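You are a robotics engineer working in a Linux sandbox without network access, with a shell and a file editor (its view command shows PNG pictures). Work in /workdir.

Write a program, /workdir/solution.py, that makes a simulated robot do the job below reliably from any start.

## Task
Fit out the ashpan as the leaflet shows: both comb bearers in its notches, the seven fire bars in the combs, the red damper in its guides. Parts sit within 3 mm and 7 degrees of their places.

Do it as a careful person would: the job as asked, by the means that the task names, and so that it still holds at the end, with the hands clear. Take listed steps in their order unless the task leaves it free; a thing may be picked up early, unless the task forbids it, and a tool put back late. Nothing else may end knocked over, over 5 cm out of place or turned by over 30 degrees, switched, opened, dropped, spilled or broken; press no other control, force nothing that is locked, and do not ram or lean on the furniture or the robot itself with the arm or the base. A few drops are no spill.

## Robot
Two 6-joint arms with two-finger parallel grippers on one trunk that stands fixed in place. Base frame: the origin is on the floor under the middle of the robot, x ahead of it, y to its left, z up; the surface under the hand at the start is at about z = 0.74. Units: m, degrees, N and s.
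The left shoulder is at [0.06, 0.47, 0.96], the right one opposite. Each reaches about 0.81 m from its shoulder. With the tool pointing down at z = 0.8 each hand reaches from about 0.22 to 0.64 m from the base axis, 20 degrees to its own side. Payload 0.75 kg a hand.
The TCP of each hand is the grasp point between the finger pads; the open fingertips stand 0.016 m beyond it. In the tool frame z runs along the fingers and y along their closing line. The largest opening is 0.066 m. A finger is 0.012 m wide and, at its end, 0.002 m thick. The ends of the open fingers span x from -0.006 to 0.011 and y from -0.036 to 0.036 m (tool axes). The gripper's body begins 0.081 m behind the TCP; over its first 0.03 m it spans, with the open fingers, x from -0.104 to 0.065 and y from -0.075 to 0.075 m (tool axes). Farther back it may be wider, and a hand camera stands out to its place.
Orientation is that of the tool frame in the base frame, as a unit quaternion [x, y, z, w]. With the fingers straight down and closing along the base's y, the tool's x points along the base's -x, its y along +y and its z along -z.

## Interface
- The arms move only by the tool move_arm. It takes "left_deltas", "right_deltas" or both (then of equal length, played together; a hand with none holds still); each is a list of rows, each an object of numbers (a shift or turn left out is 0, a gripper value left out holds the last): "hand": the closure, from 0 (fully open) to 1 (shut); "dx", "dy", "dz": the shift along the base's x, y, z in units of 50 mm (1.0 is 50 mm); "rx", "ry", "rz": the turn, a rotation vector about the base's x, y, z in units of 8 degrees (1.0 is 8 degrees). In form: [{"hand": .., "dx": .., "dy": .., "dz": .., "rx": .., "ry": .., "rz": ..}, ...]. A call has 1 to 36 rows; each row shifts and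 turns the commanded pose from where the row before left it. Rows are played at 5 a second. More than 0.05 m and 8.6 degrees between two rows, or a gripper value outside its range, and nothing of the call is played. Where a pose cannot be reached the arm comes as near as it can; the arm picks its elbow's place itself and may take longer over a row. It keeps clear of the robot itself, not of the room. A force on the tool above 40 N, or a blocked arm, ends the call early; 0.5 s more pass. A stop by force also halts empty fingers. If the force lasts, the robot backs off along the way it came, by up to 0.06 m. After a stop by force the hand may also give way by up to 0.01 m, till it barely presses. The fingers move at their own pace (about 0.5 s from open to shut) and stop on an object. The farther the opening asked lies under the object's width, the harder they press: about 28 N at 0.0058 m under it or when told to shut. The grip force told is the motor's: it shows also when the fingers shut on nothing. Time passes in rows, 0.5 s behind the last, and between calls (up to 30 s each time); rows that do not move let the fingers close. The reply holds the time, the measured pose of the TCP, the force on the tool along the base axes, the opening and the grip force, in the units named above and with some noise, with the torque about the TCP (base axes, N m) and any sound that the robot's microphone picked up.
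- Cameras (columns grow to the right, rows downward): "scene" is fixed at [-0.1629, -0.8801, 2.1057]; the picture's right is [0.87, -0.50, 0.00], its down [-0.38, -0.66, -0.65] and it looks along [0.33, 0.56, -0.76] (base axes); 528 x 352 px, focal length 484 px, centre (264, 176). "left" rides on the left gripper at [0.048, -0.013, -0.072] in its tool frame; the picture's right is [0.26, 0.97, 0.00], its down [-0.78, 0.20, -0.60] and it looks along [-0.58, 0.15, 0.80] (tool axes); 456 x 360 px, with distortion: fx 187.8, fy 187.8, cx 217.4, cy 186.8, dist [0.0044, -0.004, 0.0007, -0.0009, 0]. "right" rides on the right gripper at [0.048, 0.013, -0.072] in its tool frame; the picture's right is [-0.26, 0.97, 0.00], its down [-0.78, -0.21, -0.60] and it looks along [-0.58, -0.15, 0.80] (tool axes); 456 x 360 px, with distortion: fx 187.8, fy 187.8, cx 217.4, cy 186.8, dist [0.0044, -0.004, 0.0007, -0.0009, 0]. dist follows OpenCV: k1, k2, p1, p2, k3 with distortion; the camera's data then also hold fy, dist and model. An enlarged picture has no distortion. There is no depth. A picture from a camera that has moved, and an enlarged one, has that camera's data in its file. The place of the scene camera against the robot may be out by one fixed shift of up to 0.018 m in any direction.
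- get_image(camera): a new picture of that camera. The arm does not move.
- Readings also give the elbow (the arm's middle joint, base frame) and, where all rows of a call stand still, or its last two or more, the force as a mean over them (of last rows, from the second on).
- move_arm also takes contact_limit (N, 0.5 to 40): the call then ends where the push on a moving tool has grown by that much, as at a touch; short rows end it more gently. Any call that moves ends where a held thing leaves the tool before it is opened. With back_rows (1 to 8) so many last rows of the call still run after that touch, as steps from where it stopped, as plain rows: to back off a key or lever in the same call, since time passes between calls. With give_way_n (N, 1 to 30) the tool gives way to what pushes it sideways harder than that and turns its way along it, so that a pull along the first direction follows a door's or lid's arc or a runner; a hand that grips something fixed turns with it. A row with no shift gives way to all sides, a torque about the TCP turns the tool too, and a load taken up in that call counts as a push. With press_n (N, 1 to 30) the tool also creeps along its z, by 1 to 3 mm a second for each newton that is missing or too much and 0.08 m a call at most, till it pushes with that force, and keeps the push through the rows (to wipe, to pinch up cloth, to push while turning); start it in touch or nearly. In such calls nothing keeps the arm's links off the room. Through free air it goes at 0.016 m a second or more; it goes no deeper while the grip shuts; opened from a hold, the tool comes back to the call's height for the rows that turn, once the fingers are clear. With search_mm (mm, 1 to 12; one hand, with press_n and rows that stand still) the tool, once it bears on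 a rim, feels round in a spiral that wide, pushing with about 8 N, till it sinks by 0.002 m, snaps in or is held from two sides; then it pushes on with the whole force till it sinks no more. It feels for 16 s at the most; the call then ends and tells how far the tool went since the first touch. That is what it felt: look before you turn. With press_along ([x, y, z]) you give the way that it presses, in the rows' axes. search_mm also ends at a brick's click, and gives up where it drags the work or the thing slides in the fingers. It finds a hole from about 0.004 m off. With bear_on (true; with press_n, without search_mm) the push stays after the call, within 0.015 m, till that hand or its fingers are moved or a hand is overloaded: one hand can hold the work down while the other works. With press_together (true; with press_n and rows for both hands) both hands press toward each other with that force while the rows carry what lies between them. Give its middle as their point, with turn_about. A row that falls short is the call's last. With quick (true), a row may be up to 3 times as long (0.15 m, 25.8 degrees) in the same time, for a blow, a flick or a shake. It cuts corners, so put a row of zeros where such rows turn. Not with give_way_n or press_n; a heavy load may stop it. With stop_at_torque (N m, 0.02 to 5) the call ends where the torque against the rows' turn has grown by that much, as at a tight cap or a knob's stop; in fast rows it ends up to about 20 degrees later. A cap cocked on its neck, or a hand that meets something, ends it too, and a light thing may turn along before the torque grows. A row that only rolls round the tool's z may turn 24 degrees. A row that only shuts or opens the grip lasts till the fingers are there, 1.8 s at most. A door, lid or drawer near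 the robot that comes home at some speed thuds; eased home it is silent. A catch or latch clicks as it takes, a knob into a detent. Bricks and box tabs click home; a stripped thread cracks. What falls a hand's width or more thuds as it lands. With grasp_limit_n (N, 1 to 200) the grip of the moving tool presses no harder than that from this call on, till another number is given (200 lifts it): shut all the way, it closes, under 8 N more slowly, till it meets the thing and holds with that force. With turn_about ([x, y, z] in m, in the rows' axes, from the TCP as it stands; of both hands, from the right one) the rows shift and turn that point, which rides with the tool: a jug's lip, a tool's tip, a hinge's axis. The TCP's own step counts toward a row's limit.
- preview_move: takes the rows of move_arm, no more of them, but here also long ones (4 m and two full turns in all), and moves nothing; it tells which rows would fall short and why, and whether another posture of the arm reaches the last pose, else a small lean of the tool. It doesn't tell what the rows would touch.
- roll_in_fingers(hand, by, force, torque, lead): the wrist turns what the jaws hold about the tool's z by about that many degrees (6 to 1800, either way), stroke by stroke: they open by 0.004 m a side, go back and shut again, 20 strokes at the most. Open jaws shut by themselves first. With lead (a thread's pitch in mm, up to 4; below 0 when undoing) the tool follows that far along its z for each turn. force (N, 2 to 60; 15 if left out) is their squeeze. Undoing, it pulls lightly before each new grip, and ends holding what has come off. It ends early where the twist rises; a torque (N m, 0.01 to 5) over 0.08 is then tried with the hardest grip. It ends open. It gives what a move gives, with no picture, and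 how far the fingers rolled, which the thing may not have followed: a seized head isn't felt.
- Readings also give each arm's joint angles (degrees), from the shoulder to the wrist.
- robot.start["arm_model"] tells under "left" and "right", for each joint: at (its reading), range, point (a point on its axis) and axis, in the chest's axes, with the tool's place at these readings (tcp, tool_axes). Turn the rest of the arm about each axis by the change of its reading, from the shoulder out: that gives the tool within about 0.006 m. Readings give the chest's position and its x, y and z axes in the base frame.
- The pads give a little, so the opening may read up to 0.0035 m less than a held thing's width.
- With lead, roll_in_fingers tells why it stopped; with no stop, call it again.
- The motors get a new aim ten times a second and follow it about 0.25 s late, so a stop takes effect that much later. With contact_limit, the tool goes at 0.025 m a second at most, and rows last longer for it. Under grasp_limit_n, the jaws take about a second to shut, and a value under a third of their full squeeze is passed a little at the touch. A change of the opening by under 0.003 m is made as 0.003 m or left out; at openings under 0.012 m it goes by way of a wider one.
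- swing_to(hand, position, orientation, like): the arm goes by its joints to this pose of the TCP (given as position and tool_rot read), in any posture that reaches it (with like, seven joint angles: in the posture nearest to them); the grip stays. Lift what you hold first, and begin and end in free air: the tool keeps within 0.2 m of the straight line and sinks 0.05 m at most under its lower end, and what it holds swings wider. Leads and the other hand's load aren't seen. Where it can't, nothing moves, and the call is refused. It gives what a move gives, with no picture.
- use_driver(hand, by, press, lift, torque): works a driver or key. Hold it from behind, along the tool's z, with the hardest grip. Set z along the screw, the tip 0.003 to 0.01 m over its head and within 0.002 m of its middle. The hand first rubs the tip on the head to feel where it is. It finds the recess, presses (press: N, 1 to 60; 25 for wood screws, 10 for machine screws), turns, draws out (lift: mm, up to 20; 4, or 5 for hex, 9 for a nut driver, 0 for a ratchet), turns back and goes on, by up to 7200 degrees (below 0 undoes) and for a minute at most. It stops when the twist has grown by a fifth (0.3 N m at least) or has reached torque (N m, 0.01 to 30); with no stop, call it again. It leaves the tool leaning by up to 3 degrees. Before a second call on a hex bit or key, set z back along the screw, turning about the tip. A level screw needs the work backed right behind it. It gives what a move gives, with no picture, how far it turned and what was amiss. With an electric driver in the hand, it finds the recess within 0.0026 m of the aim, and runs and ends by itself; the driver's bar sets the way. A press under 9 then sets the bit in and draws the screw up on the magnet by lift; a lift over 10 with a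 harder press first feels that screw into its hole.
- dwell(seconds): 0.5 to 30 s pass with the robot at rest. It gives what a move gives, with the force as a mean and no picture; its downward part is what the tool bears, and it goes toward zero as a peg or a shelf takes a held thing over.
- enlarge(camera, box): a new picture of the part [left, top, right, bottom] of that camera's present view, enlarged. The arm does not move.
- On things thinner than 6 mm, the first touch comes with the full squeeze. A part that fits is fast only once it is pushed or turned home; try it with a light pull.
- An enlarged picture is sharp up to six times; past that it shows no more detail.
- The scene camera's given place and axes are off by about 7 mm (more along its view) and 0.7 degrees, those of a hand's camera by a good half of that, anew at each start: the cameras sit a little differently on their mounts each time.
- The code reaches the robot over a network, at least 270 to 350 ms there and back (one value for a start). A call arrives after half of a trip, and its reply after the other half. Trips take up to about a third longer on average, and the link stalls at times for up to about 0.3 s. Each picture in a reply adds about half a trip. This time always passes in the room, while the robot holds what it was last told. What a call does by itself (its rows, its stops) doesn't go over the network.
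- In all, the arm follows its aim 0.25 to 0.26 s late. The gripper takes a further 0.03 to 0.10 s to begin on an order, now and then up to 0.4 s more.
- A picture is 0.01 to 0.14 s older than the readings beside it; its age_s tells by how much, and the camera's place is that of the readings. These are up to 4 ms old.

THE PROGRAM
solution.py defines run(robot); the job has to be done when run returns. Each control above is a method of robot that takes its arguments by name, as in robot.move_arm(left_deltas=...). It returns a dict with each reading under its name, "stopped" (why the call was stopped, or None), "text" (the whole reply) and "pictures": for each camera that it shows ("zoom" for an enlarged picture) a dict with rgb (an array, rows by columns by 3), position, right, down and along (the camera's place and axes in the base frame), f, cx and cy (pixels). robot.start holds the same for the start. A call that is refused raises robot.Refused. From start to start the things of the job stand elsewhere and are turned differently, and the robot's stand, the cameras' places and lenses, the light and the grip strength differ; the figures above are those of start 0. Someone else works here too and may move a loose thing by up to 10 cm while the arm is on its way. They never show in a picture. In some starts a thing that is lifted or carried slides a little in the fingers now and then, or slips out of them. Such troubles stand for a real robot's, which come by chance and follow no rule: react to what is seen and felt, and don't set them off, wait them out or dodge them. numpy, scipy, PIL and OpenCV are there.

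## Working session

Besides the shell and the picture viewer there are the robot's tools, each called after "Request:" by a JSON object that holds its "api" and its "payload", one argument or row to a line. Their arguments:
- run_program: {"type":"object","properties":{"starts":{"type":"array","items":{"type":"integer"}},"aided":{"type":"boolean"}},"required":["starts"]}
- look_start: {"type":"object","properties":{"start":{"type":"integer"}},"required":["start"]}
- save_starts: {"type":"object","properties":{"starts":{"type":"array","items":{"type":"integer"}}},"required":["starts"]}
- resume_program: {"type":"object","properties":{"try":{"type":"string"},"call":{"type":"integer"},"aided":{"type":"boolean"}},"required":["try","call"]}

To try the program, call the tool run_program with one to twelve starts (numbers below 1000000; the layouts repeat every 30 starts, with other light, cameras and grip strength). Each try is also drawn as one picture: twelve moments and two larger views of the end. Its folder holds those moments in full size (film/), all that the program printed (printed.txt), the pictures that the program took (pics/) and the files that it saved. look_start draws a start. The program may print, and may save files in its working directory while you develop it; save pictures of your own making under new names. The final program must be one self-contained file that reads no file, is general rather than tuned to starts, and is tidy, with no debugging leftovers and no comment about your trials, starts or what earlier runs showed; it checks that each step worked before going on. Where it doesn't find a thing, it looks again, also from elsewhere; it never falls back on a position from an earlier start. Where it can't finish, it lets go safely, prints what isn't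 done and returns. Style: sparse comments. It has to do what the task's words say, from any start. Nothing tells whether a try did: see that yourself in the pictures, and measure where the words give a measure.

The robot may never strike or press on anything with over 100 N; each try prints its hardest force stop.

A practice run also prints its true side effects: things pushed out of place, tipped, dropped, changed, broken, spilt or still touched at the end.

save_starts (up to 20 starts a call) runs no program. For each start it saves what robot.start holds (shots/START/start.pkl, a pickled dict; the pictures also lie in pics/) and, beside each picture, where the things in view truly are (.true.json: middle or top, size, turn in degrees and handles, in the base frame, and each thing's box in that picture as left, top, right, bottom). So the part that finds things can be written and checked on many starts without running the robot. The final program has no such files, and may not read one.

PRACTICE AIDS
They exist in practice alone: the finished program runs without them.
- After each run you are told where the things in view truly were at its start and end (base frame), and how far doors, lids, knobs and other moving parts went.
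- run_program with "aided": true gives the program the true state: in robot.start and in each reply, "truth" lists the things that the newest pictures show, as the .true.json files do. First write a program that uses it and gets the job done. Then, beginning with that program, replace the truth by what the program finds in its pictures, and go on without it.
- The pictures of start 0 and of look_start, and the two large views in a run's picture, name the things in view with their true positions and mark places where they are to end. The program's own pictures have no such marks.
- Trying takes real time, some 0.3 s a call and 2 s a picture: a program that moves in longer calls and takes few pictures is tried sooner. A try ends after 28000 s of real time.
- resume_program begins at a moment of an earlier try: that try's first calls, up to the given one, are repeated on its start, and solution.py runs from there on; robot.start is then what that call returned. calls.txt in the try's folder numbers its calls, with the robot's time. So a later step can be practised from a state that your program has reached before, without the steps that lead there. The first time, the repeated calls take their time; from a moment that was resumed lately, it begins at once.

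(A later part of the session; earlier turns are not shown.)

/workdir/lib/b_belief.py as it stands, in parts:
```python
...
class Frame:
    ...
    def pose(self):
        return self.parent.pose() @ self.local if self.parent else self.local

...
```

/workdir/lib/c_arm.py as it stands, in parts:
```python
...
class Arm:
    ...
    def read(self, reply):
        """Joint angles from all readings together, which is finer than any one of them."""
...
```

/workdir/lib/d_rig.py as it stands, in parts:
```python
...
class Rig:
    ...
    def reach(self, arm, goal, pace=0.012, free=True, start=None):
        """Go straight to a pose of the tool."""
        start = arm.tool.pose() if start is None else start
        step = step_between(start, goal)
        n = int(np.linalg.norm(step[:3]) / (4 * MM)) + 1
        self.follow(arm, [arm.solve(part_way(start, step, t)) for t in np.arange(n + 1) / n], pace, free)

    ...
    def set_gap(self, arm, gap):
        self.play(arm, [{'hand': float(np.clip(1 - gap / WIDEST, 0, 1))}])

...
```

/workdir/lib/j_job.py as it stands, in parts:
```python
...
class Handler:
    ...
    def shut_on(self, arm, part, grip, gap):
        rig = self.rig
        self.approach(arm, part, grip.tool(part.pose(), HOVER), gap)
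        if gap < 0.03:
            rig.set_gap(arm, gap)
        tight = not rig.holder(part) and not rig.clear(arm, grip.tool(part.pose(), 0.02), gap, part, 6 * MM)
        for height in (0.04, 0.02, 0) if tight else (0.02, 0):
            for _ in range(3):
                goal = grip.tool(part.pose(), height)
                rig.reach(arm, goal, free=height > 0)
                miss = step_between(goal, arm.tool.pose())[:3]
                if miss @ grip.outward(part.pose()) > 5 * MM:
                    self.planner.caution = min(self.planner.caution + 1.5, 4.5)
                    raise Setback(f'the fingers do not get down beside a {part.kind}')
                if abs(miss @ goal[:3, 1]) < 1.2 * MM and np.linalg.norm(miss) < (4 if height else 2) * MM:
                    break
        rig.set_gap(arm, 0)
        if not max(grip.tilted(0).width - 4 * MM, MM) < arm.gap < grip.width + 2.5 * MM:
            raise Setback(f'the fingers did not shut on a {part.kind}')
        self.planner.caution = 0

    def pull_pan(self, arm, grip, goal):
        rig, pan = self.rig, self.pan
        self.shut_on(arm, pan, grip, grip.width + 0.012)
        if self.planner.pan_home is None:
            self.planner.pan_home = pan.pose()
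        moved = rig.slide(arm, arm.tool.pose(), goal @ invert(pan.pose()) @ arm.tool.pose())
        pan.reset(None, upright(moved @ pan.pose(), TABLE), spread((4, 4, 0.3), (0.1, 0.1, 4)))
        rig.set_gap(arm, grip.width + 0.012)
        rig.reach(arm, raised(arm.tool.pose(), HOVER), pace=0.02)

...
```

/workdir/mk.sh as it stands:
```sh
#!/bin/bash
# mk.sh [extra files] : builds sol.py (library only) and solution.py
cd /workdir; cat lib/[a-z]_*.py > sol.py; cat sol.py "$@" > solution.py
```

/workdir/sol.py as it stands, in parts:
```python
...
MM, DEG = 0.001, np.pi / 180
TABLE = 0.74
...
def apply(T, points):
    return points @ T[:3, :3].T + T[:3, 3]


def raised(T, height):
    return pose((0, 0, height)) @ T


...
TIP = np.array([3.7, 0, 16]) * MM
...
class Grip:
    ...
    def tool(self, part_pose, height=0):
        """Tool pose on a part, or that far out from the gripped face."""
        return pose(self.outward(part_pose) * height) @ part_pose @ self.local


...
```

```bash
cd /workdir && cp -r lib old032_lib && python3 - <<'E'
p='lib/j_job.py'
s=open(p).read()
s=s.replace("""                    break
        rig.set_gap(arm, 0)
        if not max(""","""                    break
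        if abs(np.sin(grip.roll)) > 0.5 and apply(arm.tool.pose(), TIP)[2] < TABLE + 0.015:
            self.feel_table(arm, part)
        rig.set_gap(arm, 0)
        if not max(""")
s=s.replace("""    def pull_pan(self, arm, grip, goal):""",'''    def feel_table(self, arm, part):
        """A part on its side leaves little to grip, so the fingertips go on down till they touch the table."""
        start = arm.tool.pose()
        for depth in np.arange(1, 7) * 2.5 * MM:
            if arm.force[2] > 5:
                break
            self.rig.reach(arm, raised(start, -depth), pace=0.006, free=False)
        part.local = raised(part.local, (arm.tool.pose() - start)[2, 3])

    def pull_pan(self, arm, grip, goal):''')
open(p,'w').write(s)
E
diff -r old032_lib lib; cat dev_hooks.py devlog.py dev_resume.py; ls runs | tail -20
```

```text
diff -r old032_lib/j_job.py lib/j_job.py
45a46,47
>         if abs(np.sin(grip.roll)) > 0.5 and apply(arm.tool.pose(), TIP)[2] < TABLE + 0.015:
>             self.feel_table(arm, part)
49a52,60
> 
>     def feel_table(self, arm, part):
>         """A part on its side leaves little to grip, so the fingertips go on down till they touch the table."""
>         start = arm.tool.pose()
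>         for depth in np.arange(1, 7) * 2.5 * MM:
>             if arm.force[2] > 5:
>                 break
>             self.rig.reach(arm, raised(start, -depth), pace=0.006, free=False)
>         part.local = raised(part.local, (arm.tool.pose() - start)[2, 3])

import builtins, time, resource
Job.MOST_SETBACKS=12
VERB=open('verbose.txt','w')
def say(*a):
    builtins.print(*a); builtins.print('!!',*a,file=VERB,flush=True)
def note(*a,**k): builtins.print(*a,file=VERB,flush=True)
STATE={'job':None}
def ncall(): return len(STATE['job'].rig.robot.log)-1
def print(*a): say('#%d'%ncall(),*[str(x)[:110] for x in a])
def draw(pic,rig,scale=1.3):
    im=cv2.resize((pic.rgb*np.where(pic.free,1,.75)[:,:,None]).astype(np.uint8),None,fx=scale,fy=scale,interpolation=cv2.INTER_CUBIC)
    now,pic.arm.joints.q=pic.arm.joints.q,pic.q
    for t in rig.things:
        if t.known:
            e=rig.edges(pic,t); col=(0,255,0) if pic.support.get(t,(0,))[0]>=ENOUGH[t.kind] else (255,0,255)
            for u in pic.project(apply(invert(pic.arm.camera.pose())@t.pose(),e.points))*scale: im[int(u[1]),int(u[0])]=col
    pic.arm.joints.q=now
    return im
def name_of(t): return t.kind[:3]+str(STATE['job'].rig.things.index(t))
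def hook(cls,name,after,before=None):
    f=getattr(cls,name)
    def g(self,*a,**k):
        if before: before(self,*a,**k)
        out=f(self,*a,**k)
        if after: after(self,out,*a,**k)
        return out
    setattr(cls,name,g)
hook(Job,'__init__',lambda j,o,r: STATE.update(job=j))
def keep(pic,rig):
    NOTES.append(('look',pic.n,cv2.imencode('.jpg',draw(pic,rig)[:,:,::-1],[1,90])[1].tobytes(),[(t.kind,t.pose(),t.known) for t in rig.things]))
hook(Rig,'snap',lambda r,pic,*a: setattr(pic,'n',ncall()))
def held_note(tag):
    for h in STATE['job'].rig.arms:
        if h.held:
            g=h.grip.tilted(0)
            note('      held %s'%tag,step_between(np.eye(4),invert(g.pinch)@g.local@h.held.local@g.pinch)/spread(1,1),'doubt',h.held.doubt(h.tool)/spread(1,1))
def after_look(sc,pic,arm,*a,**k):
    if sc.rig.known(): keep(pic,sc.rig)
    note('  #%d look'%pic.n,arm.side[0]+'z'*(pic.zoom-1),' '.join('%s:%.2f'%(name_of(t),s[0]) for t,s in pic.support.items()))
hook(Scout,'look',after_look)
def rpy(T): return Rotation.from_matrix(T[:3,:3]).as_euler('xyz',degrees=True).round()
def after_adopt(sc,new,finder,kinds,least,*a):
    for t in new: note('  adopt',least,name_of(t),(t.middle()/MM).round(),rpy(t.pose()))
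hook(Scout,'adopt',after_adopt)
def after_search(sc,o,pics,*a):
    note('  searched; missing',[t.kind for t in sc.missing()],'cpu %.0f'%time.process_time(),'mem',resource.getrusage(0).ru_maxrss//1000)
    for p in pics[1:24:2]: keep(p,sc.rig)
hook(Scout,'search',after_search)
def before_review(sc,pics,things):
    note('  review',' '.join('%s:%.2f'%(name_of(t),support(pics,t,200)) for t in things))
hook(Scout,'review',None,before_review)
def after_reach(rig,o,arm,goal,*a,**k):
    r=rig.robot.log[-1][2]; note('  #%d reach'%ncall(),arm.side[0],'z %.1f'%((goal[2,3]-TABLE)/MM),'miss',step_between(goal,arm.tool.pose())[:3]/MM,'F',np.array(r[arm.side+'_contact_force']),'gap %.1f'%(arm.gap/MM))
hook(Rig,'reach',after_reach)
def after_gap(rig,out,arm,gap):
    r=rig.robot.log[-1][2]; note('  #%d gap'%ncall(),arm.side[0],'%.1f -> %.1f'%(gap/MM,arm.gap/MM),r[arm.side+'_grasp_force'],'t',r['time'])
hook(Rig,'set_gap',after_gap)
def gname(g):
    k,face,o,l,y=g.recipe; t=np.degrees(np.arcsin((invert(g.tilted(0).pinch)@g.pinch)[2,1]))
    return 'r%.0f%s o%.0f l%.0f'%(g.roll/DEG,"'"*face.cost,o,l)+(' t%.0f'%t if abs(t)>1 else '')
hook(Handler,'take',None,lambda h,arm,part,grip,gap: note('TAKE #%d'%ncall(),name_of(part),arm.side,gname(grip),'gap %.0f'%(gap/MM),(part.middle()/MM).round(),rpy(part.pose())))
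def seat_err(p,seat): return min((step_between(np.eye(4),invert(seat.pan.pose()@l@pose(p.shape.middle))@p.pose()@pose(p.shape.middle))/spread(1,1) for l in seat.locals),key=lambda v:np.abs(v[3:]).sum())
def before_put(h,arm,seat,local): STATE['put']=arm.held,seat; note('PUT #%d'%ncall(),seat.name,arm.side)
def after_put(h,out,arm,seat,local):
    p=STATE.pop('put')[0]; note('  SEATED',seat.name,seat_err(p,seat),'doubt',p.doubt(seat.pan)/spread(1,1))
hook(Handler,'put',after_put,before_put)
def after_load(h,o,arm,*a):
    held_note('')
    if 'put' in STATE: note('      to seat',seat_err(*STATE['put']))
hook(Handler,'check_load',after_load)
hook(Handler,'find_swing',lambda h,o,arm,pics: note('      swing found',[round(p.support.get(arm.held,(0,))[0],2) for p in pics]))
for nm in ('pass_on','set_down','lay_down','back_off'):
    hook(Handler,nm,None,lambda h,arm,*a,nm=nm: (nm!='back_off' or STATE['job'].spot is not None) and (STATE.pop('put',None),note(nm.upper(),'#%d'%ncall(),arm.side)))
hook(Scout,'watch',lambda sc,o,arm,T,shape: note('  watch',o and (unit(apply(T,shape.middle)-arm.camera.pose()[:3,3])@T[:3,:3],round(np.linalg.norm(apply(T,shape.middle)-arm.camera.pose()[:3,3]),2))))
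def after_finish(job,o):
    for seat in job.scout.seats:
        e=[seat_err(p,seat) for p in job.rig.known() if p.kind==seat.kind]
        if e: note('FINAL',seat.name,min(e,key=lambda v:np.abs(v[:3]).sum()))
    note('cpu %.0f'%time.process_time(),'mem',resource.getrusage(0).ru_maxrss//1000)
hook(Job,'finish',after_finish)
hook(Handler,'pull_pan',lambda h,o,arm,grip,goal: note('  pulled; off goal',step_between(goal,h.pan.pose())/spread(1,1)),
     lambda h,arm,grip,goal: say('PULL #%d'%ncall(),arm.side,gname(grip),(step_between(h.pan.pose(),goal)/spread(1,1))[[0,1,5]]))
hook(Handler,'drag',None,lambda h,arm,part,touch,shift: say('DRAG #%d'%ncall(),name_of(part),arm.side,(part.middle()/MM).round(),rpy(part.pose()),'at',(apply(touch,TIP)/MM).round(),'by',(shift/MM).round()))
hook(Job,'take_stock',lambda j,o: note('  stock',' '.join('%s %s %s'%(name_of(t),(t.middle()/MM).round(),rpy(t.pose())) for t in j.rig.known() if j.spot is not None and not j.seated(t) and np.linalg.norm((t.middle()-j.spot)[:2])<.1)))
import os,re
START=int((re.findall(r'start(\d+)',os.getcwd()) or [-1])[-1]); note('cwd',os.getcwd())
if 100<=START<400:
    Job.MOST_SETBACKS=12
    DICE=np.random.default_rng(START); DROPPED=[]
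    def sabotage(h,o,arm,part,grip,gap):
        if part not in DROPPED and len(DROPPED)<5 and part.middle()[2]<TABLE+.12 and DICE.random()<{'bar':.5,'bearer':.7,'damper':1}[part.kind] and (part.kind!='bar' or len(DROPPED)<4):
            DROPPED.append(part); T=arm.tool.pose()
            off=np.r_[DICE.normal(size=2)*(4,3.5)*MM,-DICE.uniform(0,.015)]; turn=DICE.normal(size=3)*(4,5,1.5)*DEG
            say('DROP #%d'%ncall(),name_of(part),(off/MM).round(),(turn/DEG).round())
            h.rig.reach(arm,pose(T[:3,3]+off,turn)@pose(-T[:3,3])@T)
            h.rig.play(arm,[{'hand':1-(arm.gap+.008)/WIDEST},{},{},{},{'hand':1},{},{}])
    hook(Handler,'take',sabotage)
if 500<=START<600:
    Job.MOST_SETBACKS=12
    DICE=np.random.default_rng(START); WHEN={'pan':int(DICE.choice([10,10,9,7,4,1])),'bar':None}
    def ghost(job,thing,lo):
        for _ in range(300):
            d=unit(np.r_[DICE.normal(size=2),0])*DICE.uniform(lo,.1); c=thing.middle(); yaw=DICE.normal()*10*DEG
            T=pose(c+d,(0,0,yaw))@pose(-c)@thing.pose()
            if job.rig.apart(thing,T,.01)>.004 and job.rig.open_room([(thing.shape,raised(T,.01))])>0 and job.rig.on_table(thing.shape,T):
                thing.local=T; return say('GHOST #%d'%ncall(),name_of(thing),(d/MM).round(),round(yaw/DEG))
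        say('no ghost move for',name_of(thing))
    def before_fetch(job,seat):
        if WHEN['pan']==len(job.open_seats()): WHEN['pan']=None; ghost(job,job.scout.pan,.008)
        if WHEN['bar'] is None:
            WHEN['bar']=1
            for t in job.rig.known():
                if t.kind=='bar' and t.middle()[2]<TABLE+.018: ghost(job,t,.008)
    hook(Job,'fetch',None,before_fetch)
hook(Finder,'evidence',lambda f,o,kind,T,*a: kind=='pan' and len(T)==2 and len(f.clues)>2 and note('  ways',o.round()))


import pickle, time, traceback, os
np.set_printoptions(precision=2, suppress=True, linewidth=200)
STREAM = open('stream.pkl', 'wb')
class Notes:
    def append(s, n): pickle.dump(('note', n), STREAM); STREAM.flush()
NOTES = Notes()
class Spy:
    def __init__(s, robot):
        s.r, s.start, s.Refused, s.log = robot, robot.start, robot.Refused, []
        s.keep(('start', {}, robot.start))
    def keep(s, e):
        pickle.dump(('log', e), STREAM); STREAM.flush()
        s.log.append((e[0], None, {k: v for k, v in e[2].items() if k not in ('pictures', 'text')} if isinstance(e[2], dict) else e[2]))
    def __getattr__(s, name):
        def call(**k):
            try: out = getattr(s.r, name)(**k)
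            except s.r.Refused as e:
                s.keep((name, k, ('refused', str(e)))); print('REFUSED', name, e); raise
            keep = dict(out)
            if out.get('pictures'):
                keep['pictures'] = {c: {**p, 'rgb': cv2.imencode('.png', p['rgb'], [cv2.IMWRITE_PNG_COMPRESSION, 1])[1].tobytes()} for c, p in out['pictures'].items()}
            s.keep((name, k, keep)); return out
        return call
_run = run
def run(robot):
    try: _run(Spy(robot))
    except Exception: traceback.print_exc()

_run2 = run
def run(robot):
    class Resumed:
        Refused = robot.Refused
        def __getattr__(s, n): return getattr(robot, n)
    r = Resumed(); start = dict(robot.dwell(seconds=0.5))
    start['pictures'] = {c: robot.get_image(camera=c)['pictures'][c] for c in ('left', 'right')}
    start['arm_model'] = {s: {'point': [None, p]} for s, p in {'left': [0.06, 0.47, 0.0], 'right': [0.06, -0.47, 0.0]}.items()}
    start['chest position'] = [-0.0001, 0.0002, 0.9598]
    r.start = start
    _run2(r)
029_start812348
029_start812358
029_start812373
030_start490848
031_start281106
031_start382450
031_start642334
031_start708733
031_start759187
031_start811692
031_start857237
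031_start956476
032_start487737
032_start551063
032_start58524
032_start670970
032_start757339
032_start792808
032_start856106
032_start936682
```

```bash
cd /workdir && cat lib/b_belief.py | sed -n 1,110p; cat ex.sh; cat measure.py
```

```text
# ---------------------------------------------------------------- what is known, and how well

class Belief:
    """Kalman filter over the errors of all frames, six values to a frame."""
    SIZE = 6 * 40

    def __init__(self):
        self.frames = []
        self.P = np.zeros((self.SIZE, self.SIZE))

    def update(self, A, S, H, found):
        """Take in a pose error `found` with prior covariance S, information H and Jacobian A."""
        PA = self.P @ A.T
        change = PA @ np.linalg.solve(S, found)
        self.P -= PA @ np.linalg.solve(np.eye(6) + H @ S, H) @ PA.T
        self.P = (self.P + self.P.T) / 2
        for frame in self.frames:
            frame.nudge(change[frame.slot])


class Frame:
    def __init__(self, belief, parent, local, sigma):
        self.belief, self.slot = belief, slice(6 * len(belief.frames), 6 * len(belief.frames) + 6)
        belief.frames.append(self)
        self.reset(parent, local, sigma)

    def reset(self, parent, local, sigma):
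        self.parent, self.local = parent, local
        self.belief.P[self.slot] = self.belief.P[:, self.slot] = 0
        self.loosen(sigma)

    def loosen(self, sigma, axes=np.eye(6)):
        self.belief.P[self.slot, self.slot] += (axes * sigma ** 2) @ axes.T

    def nudge(self, change):
        self.local = self.local @ pose(change[:3], change[3:])

    def pose(self):
        return self.parent.pose() @ self.local if self.parent else self.local

    def twists(self):
        return adjoint(self.pose())

    def jacobian(self):
        J = self.parent.jacobian() if self.parent else np.zeros((6, Belief.SIZE))
        J[:, self.slot] += self.twists()
        return J

    def against(self, other):
        """Jacobian of this frame's error against another frame, in its own axes."""
        return adjoint(invert(self.pose())) @ (self.jacobian() - (other.jacobian() if other else 0))

    def doubt(self, other):
        A = self.against(other)
        return np.sqrt(np.diag(A @ self.belief.P @ A.T))

    def attach(self, parent):
        """Go with another parent from now on, keeping the pose and what is known about it."""
        A = np.eye(Belief.SIZE)
        A[self.slot] = self.against(parent)
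        self.belief.P = A @ self.belief.P @ A.T
        self.parent, self.local = parent, invert(parent.pose()) @ self.pose() if parent else self.pose()


class Thing(Frame):
    def __init__(self, belief, kind):
        super().__init__(belief, None, np.eye(4), np.zeros(6))
        self.kind, self.shape = kind, SHAPES[kind]
        self.known = False

    def solid(self):
        return self.shape, self.pose()

    def middle(self):
        return apply(self.pose(), self.shape.middle)


# ---------------------------------------------------------------- pictures

class Picture:
    def __init__(self, data):
        self.f, self.centre = data['f'], np.array([data['cx'], data['cy']])
        self.zoom = round(self.f / 188)
        rgb = data['rgb']
        if 'dist' in data:
            K = np.array([[self.f, 0, data['cx'] - 0.5], [0, data['fy'], data['cy'] - 0.5], [0, 0, 1]])
            maps = cv2.initUndistortRectifyMap(K, np.array(data['dist']), None, K, rgb.shape[1::-1], cv2.CV_32FC1)
            rgb = cv2.remap(rgb, *maps, cv2.INTER_CUBIC, borderMode=cv2.BORDER_REPLICATE)
        self.rgb = rgb
        self.size = np.array(rgb.shape[1::-1])
        self.free, self.clues, self.support, self.claims = np.ones(rgb.shape[:2], bool), None, {}, {}
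        self.told = pose(data['position'], Rotation.from_matrix(
            np.array([data['right'], data['down'], data['along']]).T).as_rotvec())

    @functools.lru_cache(2)
    def smooth(self):
        return cv2.GaussianBlur(self.rgb.astype(np.float32), (0, 0), 0.7)

    @functools.lru_cache(2)
    def log(self):
        return cv2.GaussianBlur(np.log(self.rgb.astype(np.float32) + 25), (0, 0), 0.9)

    def project(self, points):
        return points[..., :2] / np.maximum(points[..., 2:], MM) * self.f + self.centre

    def shows(self, points, masked=True):
        u = self.project(points)
        ok = (points[:, 2] > 0.02) & ((u > 4) & (u < self.size - 4)).all(1)
#!/bin/bash
# ex.sh RUN FROM TO : verbose lines between call numbers, compact
python - "$@" <<'P'
import sys,re
run,a,b=sys.argv[1],int(sys.argv[2]),int(sys.argv[3]); n=0; full=len(sys.argv)>4
for l in open(f'/workdir/runs/{run}/verbose.txt'):
    m=re.search(r'#(\d+)',l)
    if m: n=int(m.group(1))
    if a<=n<=b and (full or (' look ' not in l and 'held off' not in l)): print(re.sub(r' +',' ',l.rstrip())[:200])
P
"""measure.py < pasted end lines ("START pan x y yaw; bearers; bars; damper" as x,y,z,yaw groups)"""
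import sys,re,numpy as np
for line in sys.stdin:
    if not line.strip(): continue
    name,rest=line.split(':',1)
    g=[list(map(float,p.split())) for p in rest.split(';')]
    (px,py,pz,pa),parts=g[0],g[1:]; a=np.radians(pa); R=np.array([[np.cos(a),np.sin(a)],[-np.sin(a),np.cos(a)]])
    seats=[(0,-65,782,0),(0,65,782,0)]+[(21*i,0,788,90) for i in range(-3,4)]+[(0,-93.3,778,0)]
    worst=[0,0]; used=set()
    for k,(x,y,z,yaw) in enumerate(parts):
        p=np.r_[R@[x-px,y-py]+(0,-3.5),z]; idx=range(2) if k<2 else range(2,9) if k<9 else [9]
        i=min(idx,key=lambda i:np.linalg.norm(p-seats[i][:3])); used.add(i)
        worst=np.maximum(worst,[np.linalg.norm(p-seats[i][:3]),abs((yaw-pa-seats[i][3]+90)%180-90)])
    print(name,'seats filled',len(used),'worst %.1f mm %.0f deg'%tuple(worst))
```

```bash
cd /workdir && cat runs/032_start487737/printed.txt | head -30; grep -n "TAKE\|DRAG" runs/032_start487737/verbose.txt | cut -c1-120
```

```text
#150 Looking again: a part has slipped from the fingers
#252 Looking again: a part has slipped from the fingers
#282 Looking again: a part has slipped from the fingers
#313 Looking again: a part has slipped from the fingers
#341 Looking again: the fingers did not shut on a bar
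#432 Looking again: the fingers did not shut on a bar
#692 All parts are in their places.
71:TAKE #83 bea4 right r0 o-21 l28 gap 20 [ 398. -291.  775.] [ -0.  -0. 180.]
113:TAKE #113 bea3 right r0 o0 l15 gap 20 [ 398. -258.  775.] [0. 0. 0.]
146:TAKE #139 bar5 right r0 o0 l15 gap 24 [356. -51. 754.] [ -1.  -2. -84.]
178:TAKE #172 bar7 right r0 o0 l15 gap 24 [ 397. -192.  764.] [   0.   -0. -180.]
210:TAKE #196 bar6 left r0 o0 l28 gap 24 [397.  81. 764.] [ 1.  0. -0.]
231:TAKE #216 bar6 right r0 o0 l15 gap 24 [ 285. -159.  754.] [ -0.   0. -90.]
268:TAKE #244 bar5 right r82 o0 l15 gap 39 [338. -75. 744.] [-83.  -0. -72.]
296:TAKE #275 bar5 right r82 o0 l15 gap 39 [306. -86. 744.] [-83.  -1. -64.]
323:TAKE #304 bar5 right r82 o0 l15 gap 39 [297. -89. 748.] [-82.   0. -65.]
352:TAKE #335 bar5 right r82 o0 l15 gap 39 [ 257. -110.  745.] [-83.   0. -64.]
430:TAKE #425 bar5 right r82 o-7 l15 gap 39 [ 249. -113.  746.] [-83.  -1. -63.]
459:TAKE #455 bar5 right r82 o0 l-40 gap 39 [ 239. -116.  746.] [-83.   0. -66.]
473:TAKE #467 bar5 left r0 o-28 l28 gap 24 [390.  -7. 920.] [-43.  -0. -60.]
495:TAKE #487 bar5 right r0 o15 l15 gap 24 [285. -81. 755.] [   0.   -0. -120.]
528:TAKE #512 bar8 left r0 o0 l15 gap 24 [397. 114. 764.] [ 1. -0.  0.]
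549:TAKE #531 bar8 right r0 o0 l15 gap 24 [286. -40. 755.] [  -0.   -0. -120.]
581:TAKE #556 bar11 left r0 o0 l40 gap 24 [369. 251. 754.] [  1.  -2. -19.]
614:TAKE #582 bar9 left r0 o0 l28 gap 24 [397. 147. 764.] [ 1. -0.  0.]
646:TAKE #607 bar10 left r0 o0 l28 gap 24 [397. 180. 764.] [ 2. -0.  0.]
683:TAKE #635 dam12 right r0 o-8 l40 gap 15 [ 397. -324.  781.] [  0.  -0. 180.]
```

```bash
cd /workdir && ./mk.sh dev_hooks.py devlog.py && python3 -c "import ast;ast.parse(open('solution.py').read())" && python3 -m pyflakes sol.py 2>/dev/null | head; free -g | head -2; df -h . | tail -1
```

```text
               total        used        free      shared  buff/cache   available
Mem:               3           0           3           0           0           3
/dev/vda        252G   14G   68G  17% /
```

Request:
{"api": "run_program", "payload": {
  "starts": [487737,957359,600018,600025,138,145,163,274]
}}

```text
start 487737: the program ran to its end; ended at 1048 s after 549 calls; force stops 0; side effects: none; picture: runs/033_start487737/film.png
truly, at the start (base frame, m): ashpan middle [0.494, -0.053, 0.765], turned 83.0 degrees; comb bearer middle [0.395, -0.257, 0.775], turned 0.0 degrees; comb bearer middle [0.395, -0.29, 0.775], turned 0.0 degrees; fire bar middle [0.366, 0.252, 0.754], turned -19.0 degrees; fire bar middle [0.395, 0.18, 0.764], turned 0.0 degrees; fire bar middle [0.395, 0.147, 0.764], turned 0.0 degrees; fire bar middle [0.395, 0.114, 0.764], turned 0.0 degrees; fire bar middle [0.395, 0.081, 0.764], turned 0.0 degrees; fire bar middle [0.395, -0.191, 0.764], turned 0.0 degrees; fire bar middle [0.354, -0.051, 0.754], turned -84.0 degrees; damper slide middle [0.395, -0.323, 0.782], turned 0.0 degrees
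truly, at the end (base frame, m): ashpan middle [0.494, -0.053, 0.765], turned 83.0 degrees; comb bearer middle [0.555, -0.061, 0.782], turned -97.0 degrees; comb bearer middle [0.425, -0.045, 0.782], turned 83.0 degrees; fire bar middle [0.494, -0.033, 0.788], turned 173.0 degrees; fire bar middle [0.497, 0.01, 0.788], turned 173.0 degrees; fire bar middle [0.497, -0.012, 0.788], turned 173.0 degrees; fire bar middle [0.491, -0.053, 0.788], turned -7.0 degrees; fire bar middle [0.486, -0.074, 0.788], turned -7.0 degrees; fire bar middle [0.486, -0.095, 0.788], turned 173.0 degrees; fire bar middle [0.484, -0.116, 0.788], turned 173.0 degrees; damper slide middle [0.583, -0.064, 0.778], turned -97.0 degrees; scrap tray middle [0.575, 0.52, 0.754], turned -90.0 degrees
#91 Looking again: a part has slipped from the fingers
#111 Looking again: a part has slipped from the fingers
#321 Looking again: a part has slipped from the fingers
#413 Looking again: a part has slipped from the fingers
#549 All parts are in their places.

start 957359: the program ran to its end; ended at 689 s after 396 calls; force stops 0; side effects: none; picture: runs/033_start957359/film.png
truly, at the start (base frame, m): ashpan middle [0.438, 0.056, 0.765], turned -83.0 degrees; comb bearer middle [0.445, -0.157, 0.775], turned 0.0 degrees; comb bearer middle [0.445, -0.19, 0.775], turned 0.0 degrees; fire bar middle [0.433, 0.427, 0.754], turned 93.0 degrees; fire bar middle [0.445, 0.28, 0.764], turned 0.0 degrees; fire bar middle [0.445, 0.247, 0.764], turned 0.0 degrees; fire bar middle [0.445, 0.214, 0.764], turned 0.0 degrees; fire bar middle [0.445, 0.181, 0.764], turned 0.0 degrees; fire bar middle [0.445, -0.091, 0.764], turned 0.0 degrees; fire bar middle [0.445, -0.124, 0.764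], turned 0.0 degrees; damper slide middle [0.445, -0.223, 0.782], turned 0.0 degrees; firegrate leaflet middle [0.699, 0.107, 0.873], turned -97.0 degrees
truly, at the end (base frame, m): ashpan middle [0.438, 0.056, 0.765], turned -83.0 degrees; comb bearer middle [0.377, 0.05, 0.782], turned 97.0 degrees; comb bearer middle [0.506, 0.065, 0.782], turned -83.0 degrees; fire bar middle [0.438, 0.078, 0.788], turned 7.0 degrees; fire bar middle [0.442, 0.058, 0.788], turned -173.0 degrees; fire bar middle [0.444, 0.037, 0.788], turned -173.0 degrees; fire bar middle [0.436, 0.099, 0.788], turned -173.0 degrees; fire bar middle [0.433, 0.12, 0.788], turned 7.0 degrees; fire bar middle [0.446, 0.016, 0.788], turned 7.0 degrees; fire bar middle [0.449, -0.006, 0.788], turned 7.0 degrees; damper slide middle [0.349, 0.046, 0.778], turned -83.0 degrees; scrap tray middle [0.625, 0.62, 0.754], turned -90.0 degrees
#396 All parts are in their places.

start 600018: the program ran to its end; ended at 869 s after 479 calls; force stops 0; side effects: none; picture: runs/033_start600018/film.png
truly, at the start (base frame, m): ashpan middle [0.576, -0.008, 0.765], turned 5.0 degrees; comb bearer middle [0.445, -0.207, 0.775], turned 0.0 degrees; comb bearer middle [0.445, -0.24, 0.775], turned 0.0 degrees; fire bar middle [0.377, 0.294, 0.744], turned 179.0 degrees; fire bar middle [0.445, 0.23, 0.764], turned 0.0 degrees; fire bar middle [0.445, 0.197, 0.764], turned 0.0 degrees; fire bar middle [0.445, 0.164, 0.764], turned 0.0 degrees; fire bar middle [0.445, 0.131, 0.764], turned 0.0 degrees; fire bar middle [0.445, -0.141, 0.764], turned 0.0 degrees; fire bar middle [0.445, -0.174, 0.764], turned 0.0 degrees; damper slide middle [0.445, -0.273, 0.782], turned 0.0 degrees
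truly, at the end (base frame, m): ashpan middle [0.534, 0.006, 0.765], turned 24.0 degrees; comb bearer middle [0.558, -0.051, 0.782], turned -156.0 degrees; comb bearer middle [0.506, 0.068, 0.782], turned 23.0 degrees; fire bar middle [0.59, 0.035, 0.788], turned -66.0 degrees; fire bar middle [0.551, 0.017, 0.788], turned -66.0 degrees; fire bar middle [0.512, 0.0, 0.788], turned -66.0 degrees; fire bar middle [0.532, 0.008, 0.788], turned -66.0 degrees; fire bar middle [0.493, -0.008, 0.788], turned -66.0 degrees; fire bar middle [0.474, -0.017, 0.788], turned 114.0 degrees; fire bar middle [0.57, 0.026, 0.788], turned 114.0 degrees; damper slide middle [0.57, -0.076, 0.778], turned -157.0 degrees; scrap tray middle [0.625, 0.57, 0.754], turned -90.0 degrees
PULL #77 left r0 o-48 l28 [-43.  12.  18.]
DRAG #342 bar5 left [377. 294. 744.] [-83.   0.  -1.] at [-20.  -4. -13.] by [-24.   2.   0.]
#353 Looking again: a bar had to be slid clear
#479 All parts are in their places.

start 600025: the program ran to its end; ended at 1341 s after 720 calls; force stops 0; side effects: none; picture: runs/033_start600025/film.png
truly, at the start (base frame, m): ashpan middle [0.412, -0.001, 0.765], turned 96.0 degrees; comb bearer middle [0.395, -0.207, 0.775], turned 0.0 degrees; comb bearer middle [0.395, -0.24, 0.775], turned 0.0 degrees; fire bar middle [0.436, 0.368, 0.754], turned 173.0 degrees; fire bar middle [0.395, 0.23, 0.764], turned 0.0 degrees; fire bar middle [0.395, 0.197, 0.764], turned 0.0 degrees; fire bar middle [0.395, 0.164, 0.764], turned 0.0 degrees; fire bar middle [0.395, 0.131, 0.764], turned 0.0 degrees; fire bar middle [0.373, -0.113, 0.744], turned 1.0 degrees; fire bar middle [0.395, -0.174, 0.764], turned 0.0 degrees; damper slide middle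 [0.395, -0.273, 0.782], turned 0.0 degrees; firegrate leaflet middle [0.706, 0.077, 0.873], turned -101.0 degrees
truly, at the end (base frame, m): ashpan middle [0.413, 0.0, 0.765], turned 96.0 degrees; comb bearer middle [0.345, -0.007, 0.782], turned -84.0 degrees; comb bearer middle [0.474, 0.005, 0.782], turned -84.0 degrees; fire bar middle [0.406, 0.04, 0.788], turned 5.0 degrees; fire bar middle [0.409, 0.019, 0.788], turned -175.0 degrees; fire bar middle [0.41, -0.002, 0.788], turned -175.0 degrees; fire bar middle [0.411, -0.023, 0.788], turned -175.0 degrees; fire bar middle [0.414, -0.044, 0.788], turned 5.0 degrees; fire bar middle [0.313, -0.104, 0.744], turned -3.0 degrees; fire bar middle [0.416, -0.065, 0.788], turned -175.0 degrees; damper slide middle [0.395, -0.273, 0.782], turned 0.0 degrees; scrap tray middle [0.575, 0.57, 0.754], turned -90.0 degrees
DRAG #298 bar5 right [ 375. -115.  744.] [-83.  -0.   1.] at [ 20.  -5. -13.] by [-72.   3.   0.]
#312 Looking again: a bar had to be slid clear
#348 Looking again: a bar swung down in the fingers
#385 Looking again: a bar swung down in the fingers
#421 Looking again: a bar swung down in the fingers
#459 Looking again: a bar swung down in the fingers
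#496 Looking again: a bar swung down in the fingers
#531 Looking again: a bar swung down in the fingers
#568 Looking again: a bar swung down in the fingers
#605 Looking again: a bar swung down in the fingers
#644 Looking again: a bar swung down in the fingers
#681 Looking again: a bar swung down in the fingers
DRAG #704 bar5 right [ 333. -106.  744.] [-82.   0.  -0.] at [-40.  -4. -13.] by [-24.  -1.   0.]
#719 Looking again: a bar had to be slid clear
#720 Not done: fire bar 7, damper

start 138: the program ran to its end; ended at 1813 s after 933 calls; force stops 0; side effects: fg damper on the floor; picture: runs/033_start138/film.png
truly, at the start (base frame, m): ashpan middle [0.576, -0.008, 0.765], turned 5.0 degrees; comb bearer middle [0.445, -0.207, 0.775], turned 0.0 degrees; comb bearer middle [0.445, -0.24, 0.775], turned 0.0 degrees; fire bar middle [0.377, 0.294, 0.744], turned 179.0 degrees; fire bar middle [0.445, 0.23, 0.764], turned 0.0 degrees; fire bar middle [0.445, 0.197, 0.764], turned 0.0 degrees; fire bar middle [0.445, 0.164, 0.764], turned 0.0 degrees; fire bar middle [0.445, 0.131, 0.764], turned 0.0 degrees; fire bar middle [0.445, -0.141, 0.764], turned 0.0 degrees; fire bar middle [0.445, -0.174, 0.764], turned 0.0 degrees; damper slide middle [0.445, -0.273, 0.782], turned 0.0 degrees
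truly, at the end (base frame, m): ashpan middle [0.535, 0.0, 0.765], turned 25.0 degrees; comb bearer middle [0.505, 0.061, 0.782], turned 25.0 degrees; comb bearer middle [0.561, -0.056, 0.782], turned -154.0 degrees; fire bar middle [0.59, 0.03, 0.788], turned -64.0 degrees; fire bar middle [0.552, 0.011, 0.788], turned -65.0 degrees; fire bar middle [0.514, -0.007, 0.788], turned -65.0 degrees; fire bar middle [0.494, -0.015, 0.788], turned -65.0 degrees; fire bar middle [0.533, 0.002, 0.788], turned -65.0 degrees; fire bar middle [0.476, -0.025, 0.788], turned 115.0 degrees; fire bar middle [0.57, 0.021, 0.788], turned -64.0 degrees; damper slide middle [0.283, -1.153, 0.001], turned 101.0 degrees; scrap tray middle [0.624, 0.588, 0.754], turned -90.0 degrees
PULL #77 left r0 o-48 l28 [-43.  12.  24.]
DROP #116 bea4 [ -3.  -5. -14.] [-5.  5. -1.]
#118 Looking again: a part has slipped from the fingers
DROP #146 bea3 [-5. -2. -5.] [ 1.  7. -2.]
#148 Looking again: a part has slipped from the fingers
DRAG #219 bea4 right [ 439. -197.  772.] [-90.  -0.  -4.] at [  0.  -4. -13.] by [ -9. -13.   0.]
#233 Looking again: a bearer had to be slid clear
DROP #320 bar9 [ -5.  -2. -11.] [ 4. -2. -1.]
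#322 Looking again: a part has slipped from the fingers
DROP #351 bar8 [  2.  -2. -14.] [-2. -5. -0.]
#353 Looking again: a part has slipped from the fingers
#458 Looking again: fire bar 4 does not go down into its place
DRAG #576 bar5 left [376. 294. 745.] [-83.   0.  -1.] at [-20.  -4. -14.] by [-24.  -1.   0.]
#587 Looking again: a bar had to be slid clear
DRAG #599 bar5 left [370. 295. 745.] [ 83.  -0. 179.] at [ 20.   4. -14.] by [-16.   1.   0.]
#609 Looking again: a bar had to be slid clear
DROP #687 dam12 [ -0.   2. -12.] [ 2. 11.  1.]
#689 Looking again: a part has slipped from the fingers
DRAG #765 dam12 left [452. 219. 748.] [96. -3. 88.] at [ 20.   1. -34.] by [ 1. 32.  0.]
#778 Looking again: a damper had to be slid clear
#850 Looking again: no damper is in sight
#930 Looking again: the fingers did not shut on a damper
#933 Not done: damper

start 145: the program ran to its end; ended at 1488 s after 737 calls; force stops 0; side effects: fg damper is still touched; fg damper does not stay where it was left; picture: runs/033_start145/film.png
truly, at the start (base frame, m): ashpan middle [0.412, -0.001, 0.765], turned 96.0 degrees; comb bearer middle [0.395, -0.207, 0.775], turned 0.0 degrees; comb bearer middle [0.395, -0.24, 0.775], turned 0.0 degrees; fire bar middle [0.436, 0.368, 0.754], turned 173.0 degrees; fire bar middle [0.395, 0.23, 0.764], turned 0.0 degrees; fire bar middle [0.395, 0.197, 0.764], turned 0.0 degrees; fire bar middle [0.395, 0.164, 0.764], turned 0.0 degrees; fire bar middle [0.395, 0.131, 0.764], turned 0.0 degrees; fire bar middle [0.373, -0.113, 0.744], turned 1.0 degrees; fire bar middle [0.395, -0.174, 0.764], turned 0.0 degrees; damper slide middle [0.395, -0.273, 0.782], turned 0.0 degrees; firegrate leaflet middle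 [0.706, 0.077, 0.873], turned -101.0 degrees
truly, at the end (base frame, m): ashpan middle [0.412, -0.001, 0.765], turned 96.0 degrees; comb bearer middle [0.473, 0.004, 0.782], turned -84.0 degrees; comb bearer middle [0.344, -0.009, 0.782], turned -84.0 degrees; fire bar middle [0.404, 0.039, 0.788], turned 6.0 degrees; fire bar middle [0.406, 0.018, 0.788], turned -174.0 degrees; fire bar middle [0.408, -0.003, 0.788], turned 6.0 degrees; fire bar middle [0.411, -0.023, 0.788], turned -174.0 degrees; fire bar middle [0.413, -0.045, 0.788], turned 6.0 degrees; fire bar middle [0.401, 0.061, 0.788], turned -174.0 degrees; fire bar middle [0.416, -0.066, 0.788], turned -174.0 degrees; damper slide middle [0.444, -0.03, 0.877], turned -148.0 degrees; firegrate leaflet middle [0.706, 0.077, 0.873], turned -101.0 degrees; scrap tray middle [0.575, 0.57, 0.754], turned -90.0 degrees
DROP #92 bea3 [ 1. -7. -3.] [-0. -2.  0.]
#94 Looking again: a part has slipped from the fingers
#119 Looking again: a part has slipped from the fingers
DROP #200 bar7 [ 1.  2. -6.] [-2. -0. -0.]
#202 Looking again: a part has slipped from the fingers
#282 Looking again: fire bar 2 does not go down into its place
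DROP #377 bar9 [ -3.   1. -10.] [ 4. 10.  1.]
#379 Looking again: a part has slipped from the fingers
#428 Looking again: fire bar 4 does not go down into its place
DRAG #517 bar5 right [ 375. -114.  744.] [-83.  -0.   1.] at [  0.  -5. -13.] by [-72.   3.   0.]
#531 Looking again: a bar had to be slid clear
DROP #602 dam12 [ 3. -1. -0.] [-0.  5. -1.]
#604 Looking again: a part has slipped from the fingers
DRAG #617 dam12 right [ 400. -224.  749.] [-90.   0.  -2.] at [ -0.  -1. -34.] by [ 3. 72.  0.]
#632 Looking again: a damper had to be slid clear
DRAG #653 dam12 right [ 400. -153.  749.] [-90.   0. -33.] at [ -0.  -2. -34.] by [ 1. 24.  0.]
#666 Looking again: a damper had to be slid clear
DRAG #687 dam12 right [ 404. -130.  749.] [-90.   0. -35.] at [ 40.  -3. -34.] by [-68.  43.   0.]
#703 Looking again: a damper had to be slid clear
#737 Looking again: a damper is not where it was expected
#737 The right hand stays where it is: there is no room to lay a damper down
#737 Not done: damper

start 163: the program ran to its end; ended at 2016 s after 1042 calls; force stops 0; side effects: fg damper on the floor; picture: runs/033_start163/film.png
truly, at the start (base frame, m): ashpan middle [0.489, -0.005, 0.765], turned 21.0 degrees; comb bearer middle [0.395, -0.207, 0.775], turned 0.0 degrees; comb bearer middle [0.395, -0.24, 0.775], turned 0.0 degrees; fire bar middle [0.461, 0.365, 0.754], turned -35.0 degrees; fire bar middle [0.395, 0.23, 0.764], turned 0.0 degrees; fire bar middle [0.395, 0.197, 0.764], turned 0.0 degrees; fire bar middle [0.395, 0.164, 0.764], turned 0.0 degrees; fire bar middle [0.395, 0.131, 0.764], turned 0.0 degrees; fire bar middle [0.395, -0.141, 0.764], turned 0.0 degrees; fire bar middle [0.395, -0.174, 0.764], turned 0.0 degrees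; damper slide middle [0.395, -0.273, 0.782], turned 0.0 degrees
truly, at the end (base frame, m): ashpan middle [0.489, -0.005, 0.765], turned 21.0 degrees; comb bearer middle [0.51, -0.063, 0.782], turned -160.0 degrees; comb bearer middle [0.464, 0.058, 0.782], turned 20.0 degrees; fire bar middle [0.506, 0.005, 0.788], turned 111.0 degrees; fire bar middle [0.467, -0.011, 0.788], turned 111.0 degrees; fire bar middle [0.547, 0.019, 0.788], turned -69.0 degrees; fire bar middle [0.526, 0.012, 0.788], turned 111.0 degrees; fire bar middle [0.487, -0.002, 0.788], turned -69.0 degrees; fire bar middle [0.448, -0.018, 0.788], turned 110.0 degrees; fire bar middle [0.427, -0.024, 0.788], turned -69.0 degrees; damper slide middle [0.472, -0.771, 0.001], turned -168.0 degrees; scrap tray middle [0.575, 0.57, 0.754], turned -90.0 degrees
DROP #121 bea3 [ 4.  1. -4.] [-0. 11.  1.]
#123 Looking again: a part has slipped from the fingers
DROP #303 bar10 [ -2.  -6. -12.] [-4. -4.  0.]
#305 Looking again: a part has slipped from the fingers
DROP #361 bar9 [ -5.  -2. -14.] [ 5. -3.  2.]
#363 Looking again: a part has slipped from the fingers
DROP #444 dam12 [  1.  -1. -13.] [ 2. -3.  1.]
#446 Looking again: a part has slipped from the fingers
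#520 Looking again: no damper is in sight
#591 Looking again: no damper is in sight
#662 Looking again: no damper is in sight
#733 Looking again: no damper is in sight
#810 Looking again: no damper is in sight
#887 Looking again: no damper is in sight
#964 Looking again: no damper is in sight
#1041 Looking again: no damper is in sight
#1042 Not done: damper

start 274: the program ran to its end; ended at 1712 s after 889 calls; force stops 0; side effects: fg damper on the floor; picture: runs/033_start274/film.png
truly, at the start (base frame, m): ashpan middle [0.451, -0.061, 0.765], turned 5.0 degrees; comb bearer middle [0.445, -0.257, 0.775], turned 0.0 degrees; comb bearer middle [0.445, -0.29, 0.775], turned 0.0 degrees; fire bar middle [0.445, 0.213, 0.764], turned 0.0 degrees; fire bar middle [0.445, 0.18, 0.764], turned 0.0 degrees; fire bar middle [0.445, 0.147, 0.764], turned 0.0 degrees; fire bar middle [0.37, 0.304, 0.754], turned 33.0 degrees; fire bar middle [0.445, 0.081, 0.764], turned 0.0 degrees; fire bar middle [0.445, -0.191, 0.764], turned 0.0 degrees; fire bar middle [0.445, -0.224, 0.764], turned 0.0 degrees; damper slide middle [0.445, -0.323, 0.782], turned 0.0 degrees
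truly, at the end (base frame, m): ashpan middle [0.451, -0.061, 0.765], turned 5.0 degrees; comb bearer middle [0.456, -0.122, 0.782], turned -175.0 degrees; comb bearer middle [0.443, 0.007, 0.782], turned -174.0 degrees; fire bar middle [0.407, -0.061, 0.788], turned -84.0 degrees; fire bar middle [0.387, -0.064, 0.788], turned -84.0 degrees; fire bar middle [0.45, -0.058, 0.788], turned -84.0 degrees; fire bar middle [0.428, -0.059, 0.788], turned 96.0 degrees; fire bar middle [0.47, -0.055, 0.788], turned 96.0 degrees; fire bar middle [0.491, -0.054, 0.788], turned 95.0 degrees; fire bar middle [0.512, -0.052, 0.788], turned -85.0 degrees; damper slide middle [0.351, -0.468, 0.001], turned 129.0 degrees; scrap tray middle [0.625, 0.52, 0.754], turned -90.0 degrees
DROP #118 bea4 [-4. -2. -9.] [-1. -3. -2.]
#120 Looking again: a part has slipped from the fingers
DROP #181 bar9 [ 9.  2. -2.] [ 1. -5. -0.]
#183 Looking again: a part has slipped from the fingers
DROP #315 bar5 [-6. -2. -8.] [1. 1. 0.]
#317 Looking again: a part has slipped from the fingers
#354 Looking again: the bar has shifted too far in the fingers
DROP #393 bar7 [  6.   1. -10.] [-3. -1.  0.]
#395 Looking again: a part has slipped from the fingers
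#452 Looking again: a part has slipped from the fingers
DROP #529 dam12 [  3.  -4. -11.] [ 1. -2. -2.]
#531 Looking again: a part has slipped from the fingers
#604 Looking again: no damper is in sight
#675 Looking again: no damper is in sight
#746 Looking again: no damper is in sight
#817 Looking again: no damper is in sight
#888 Looking again: no damper is in sight
#889 Not done: damper
```

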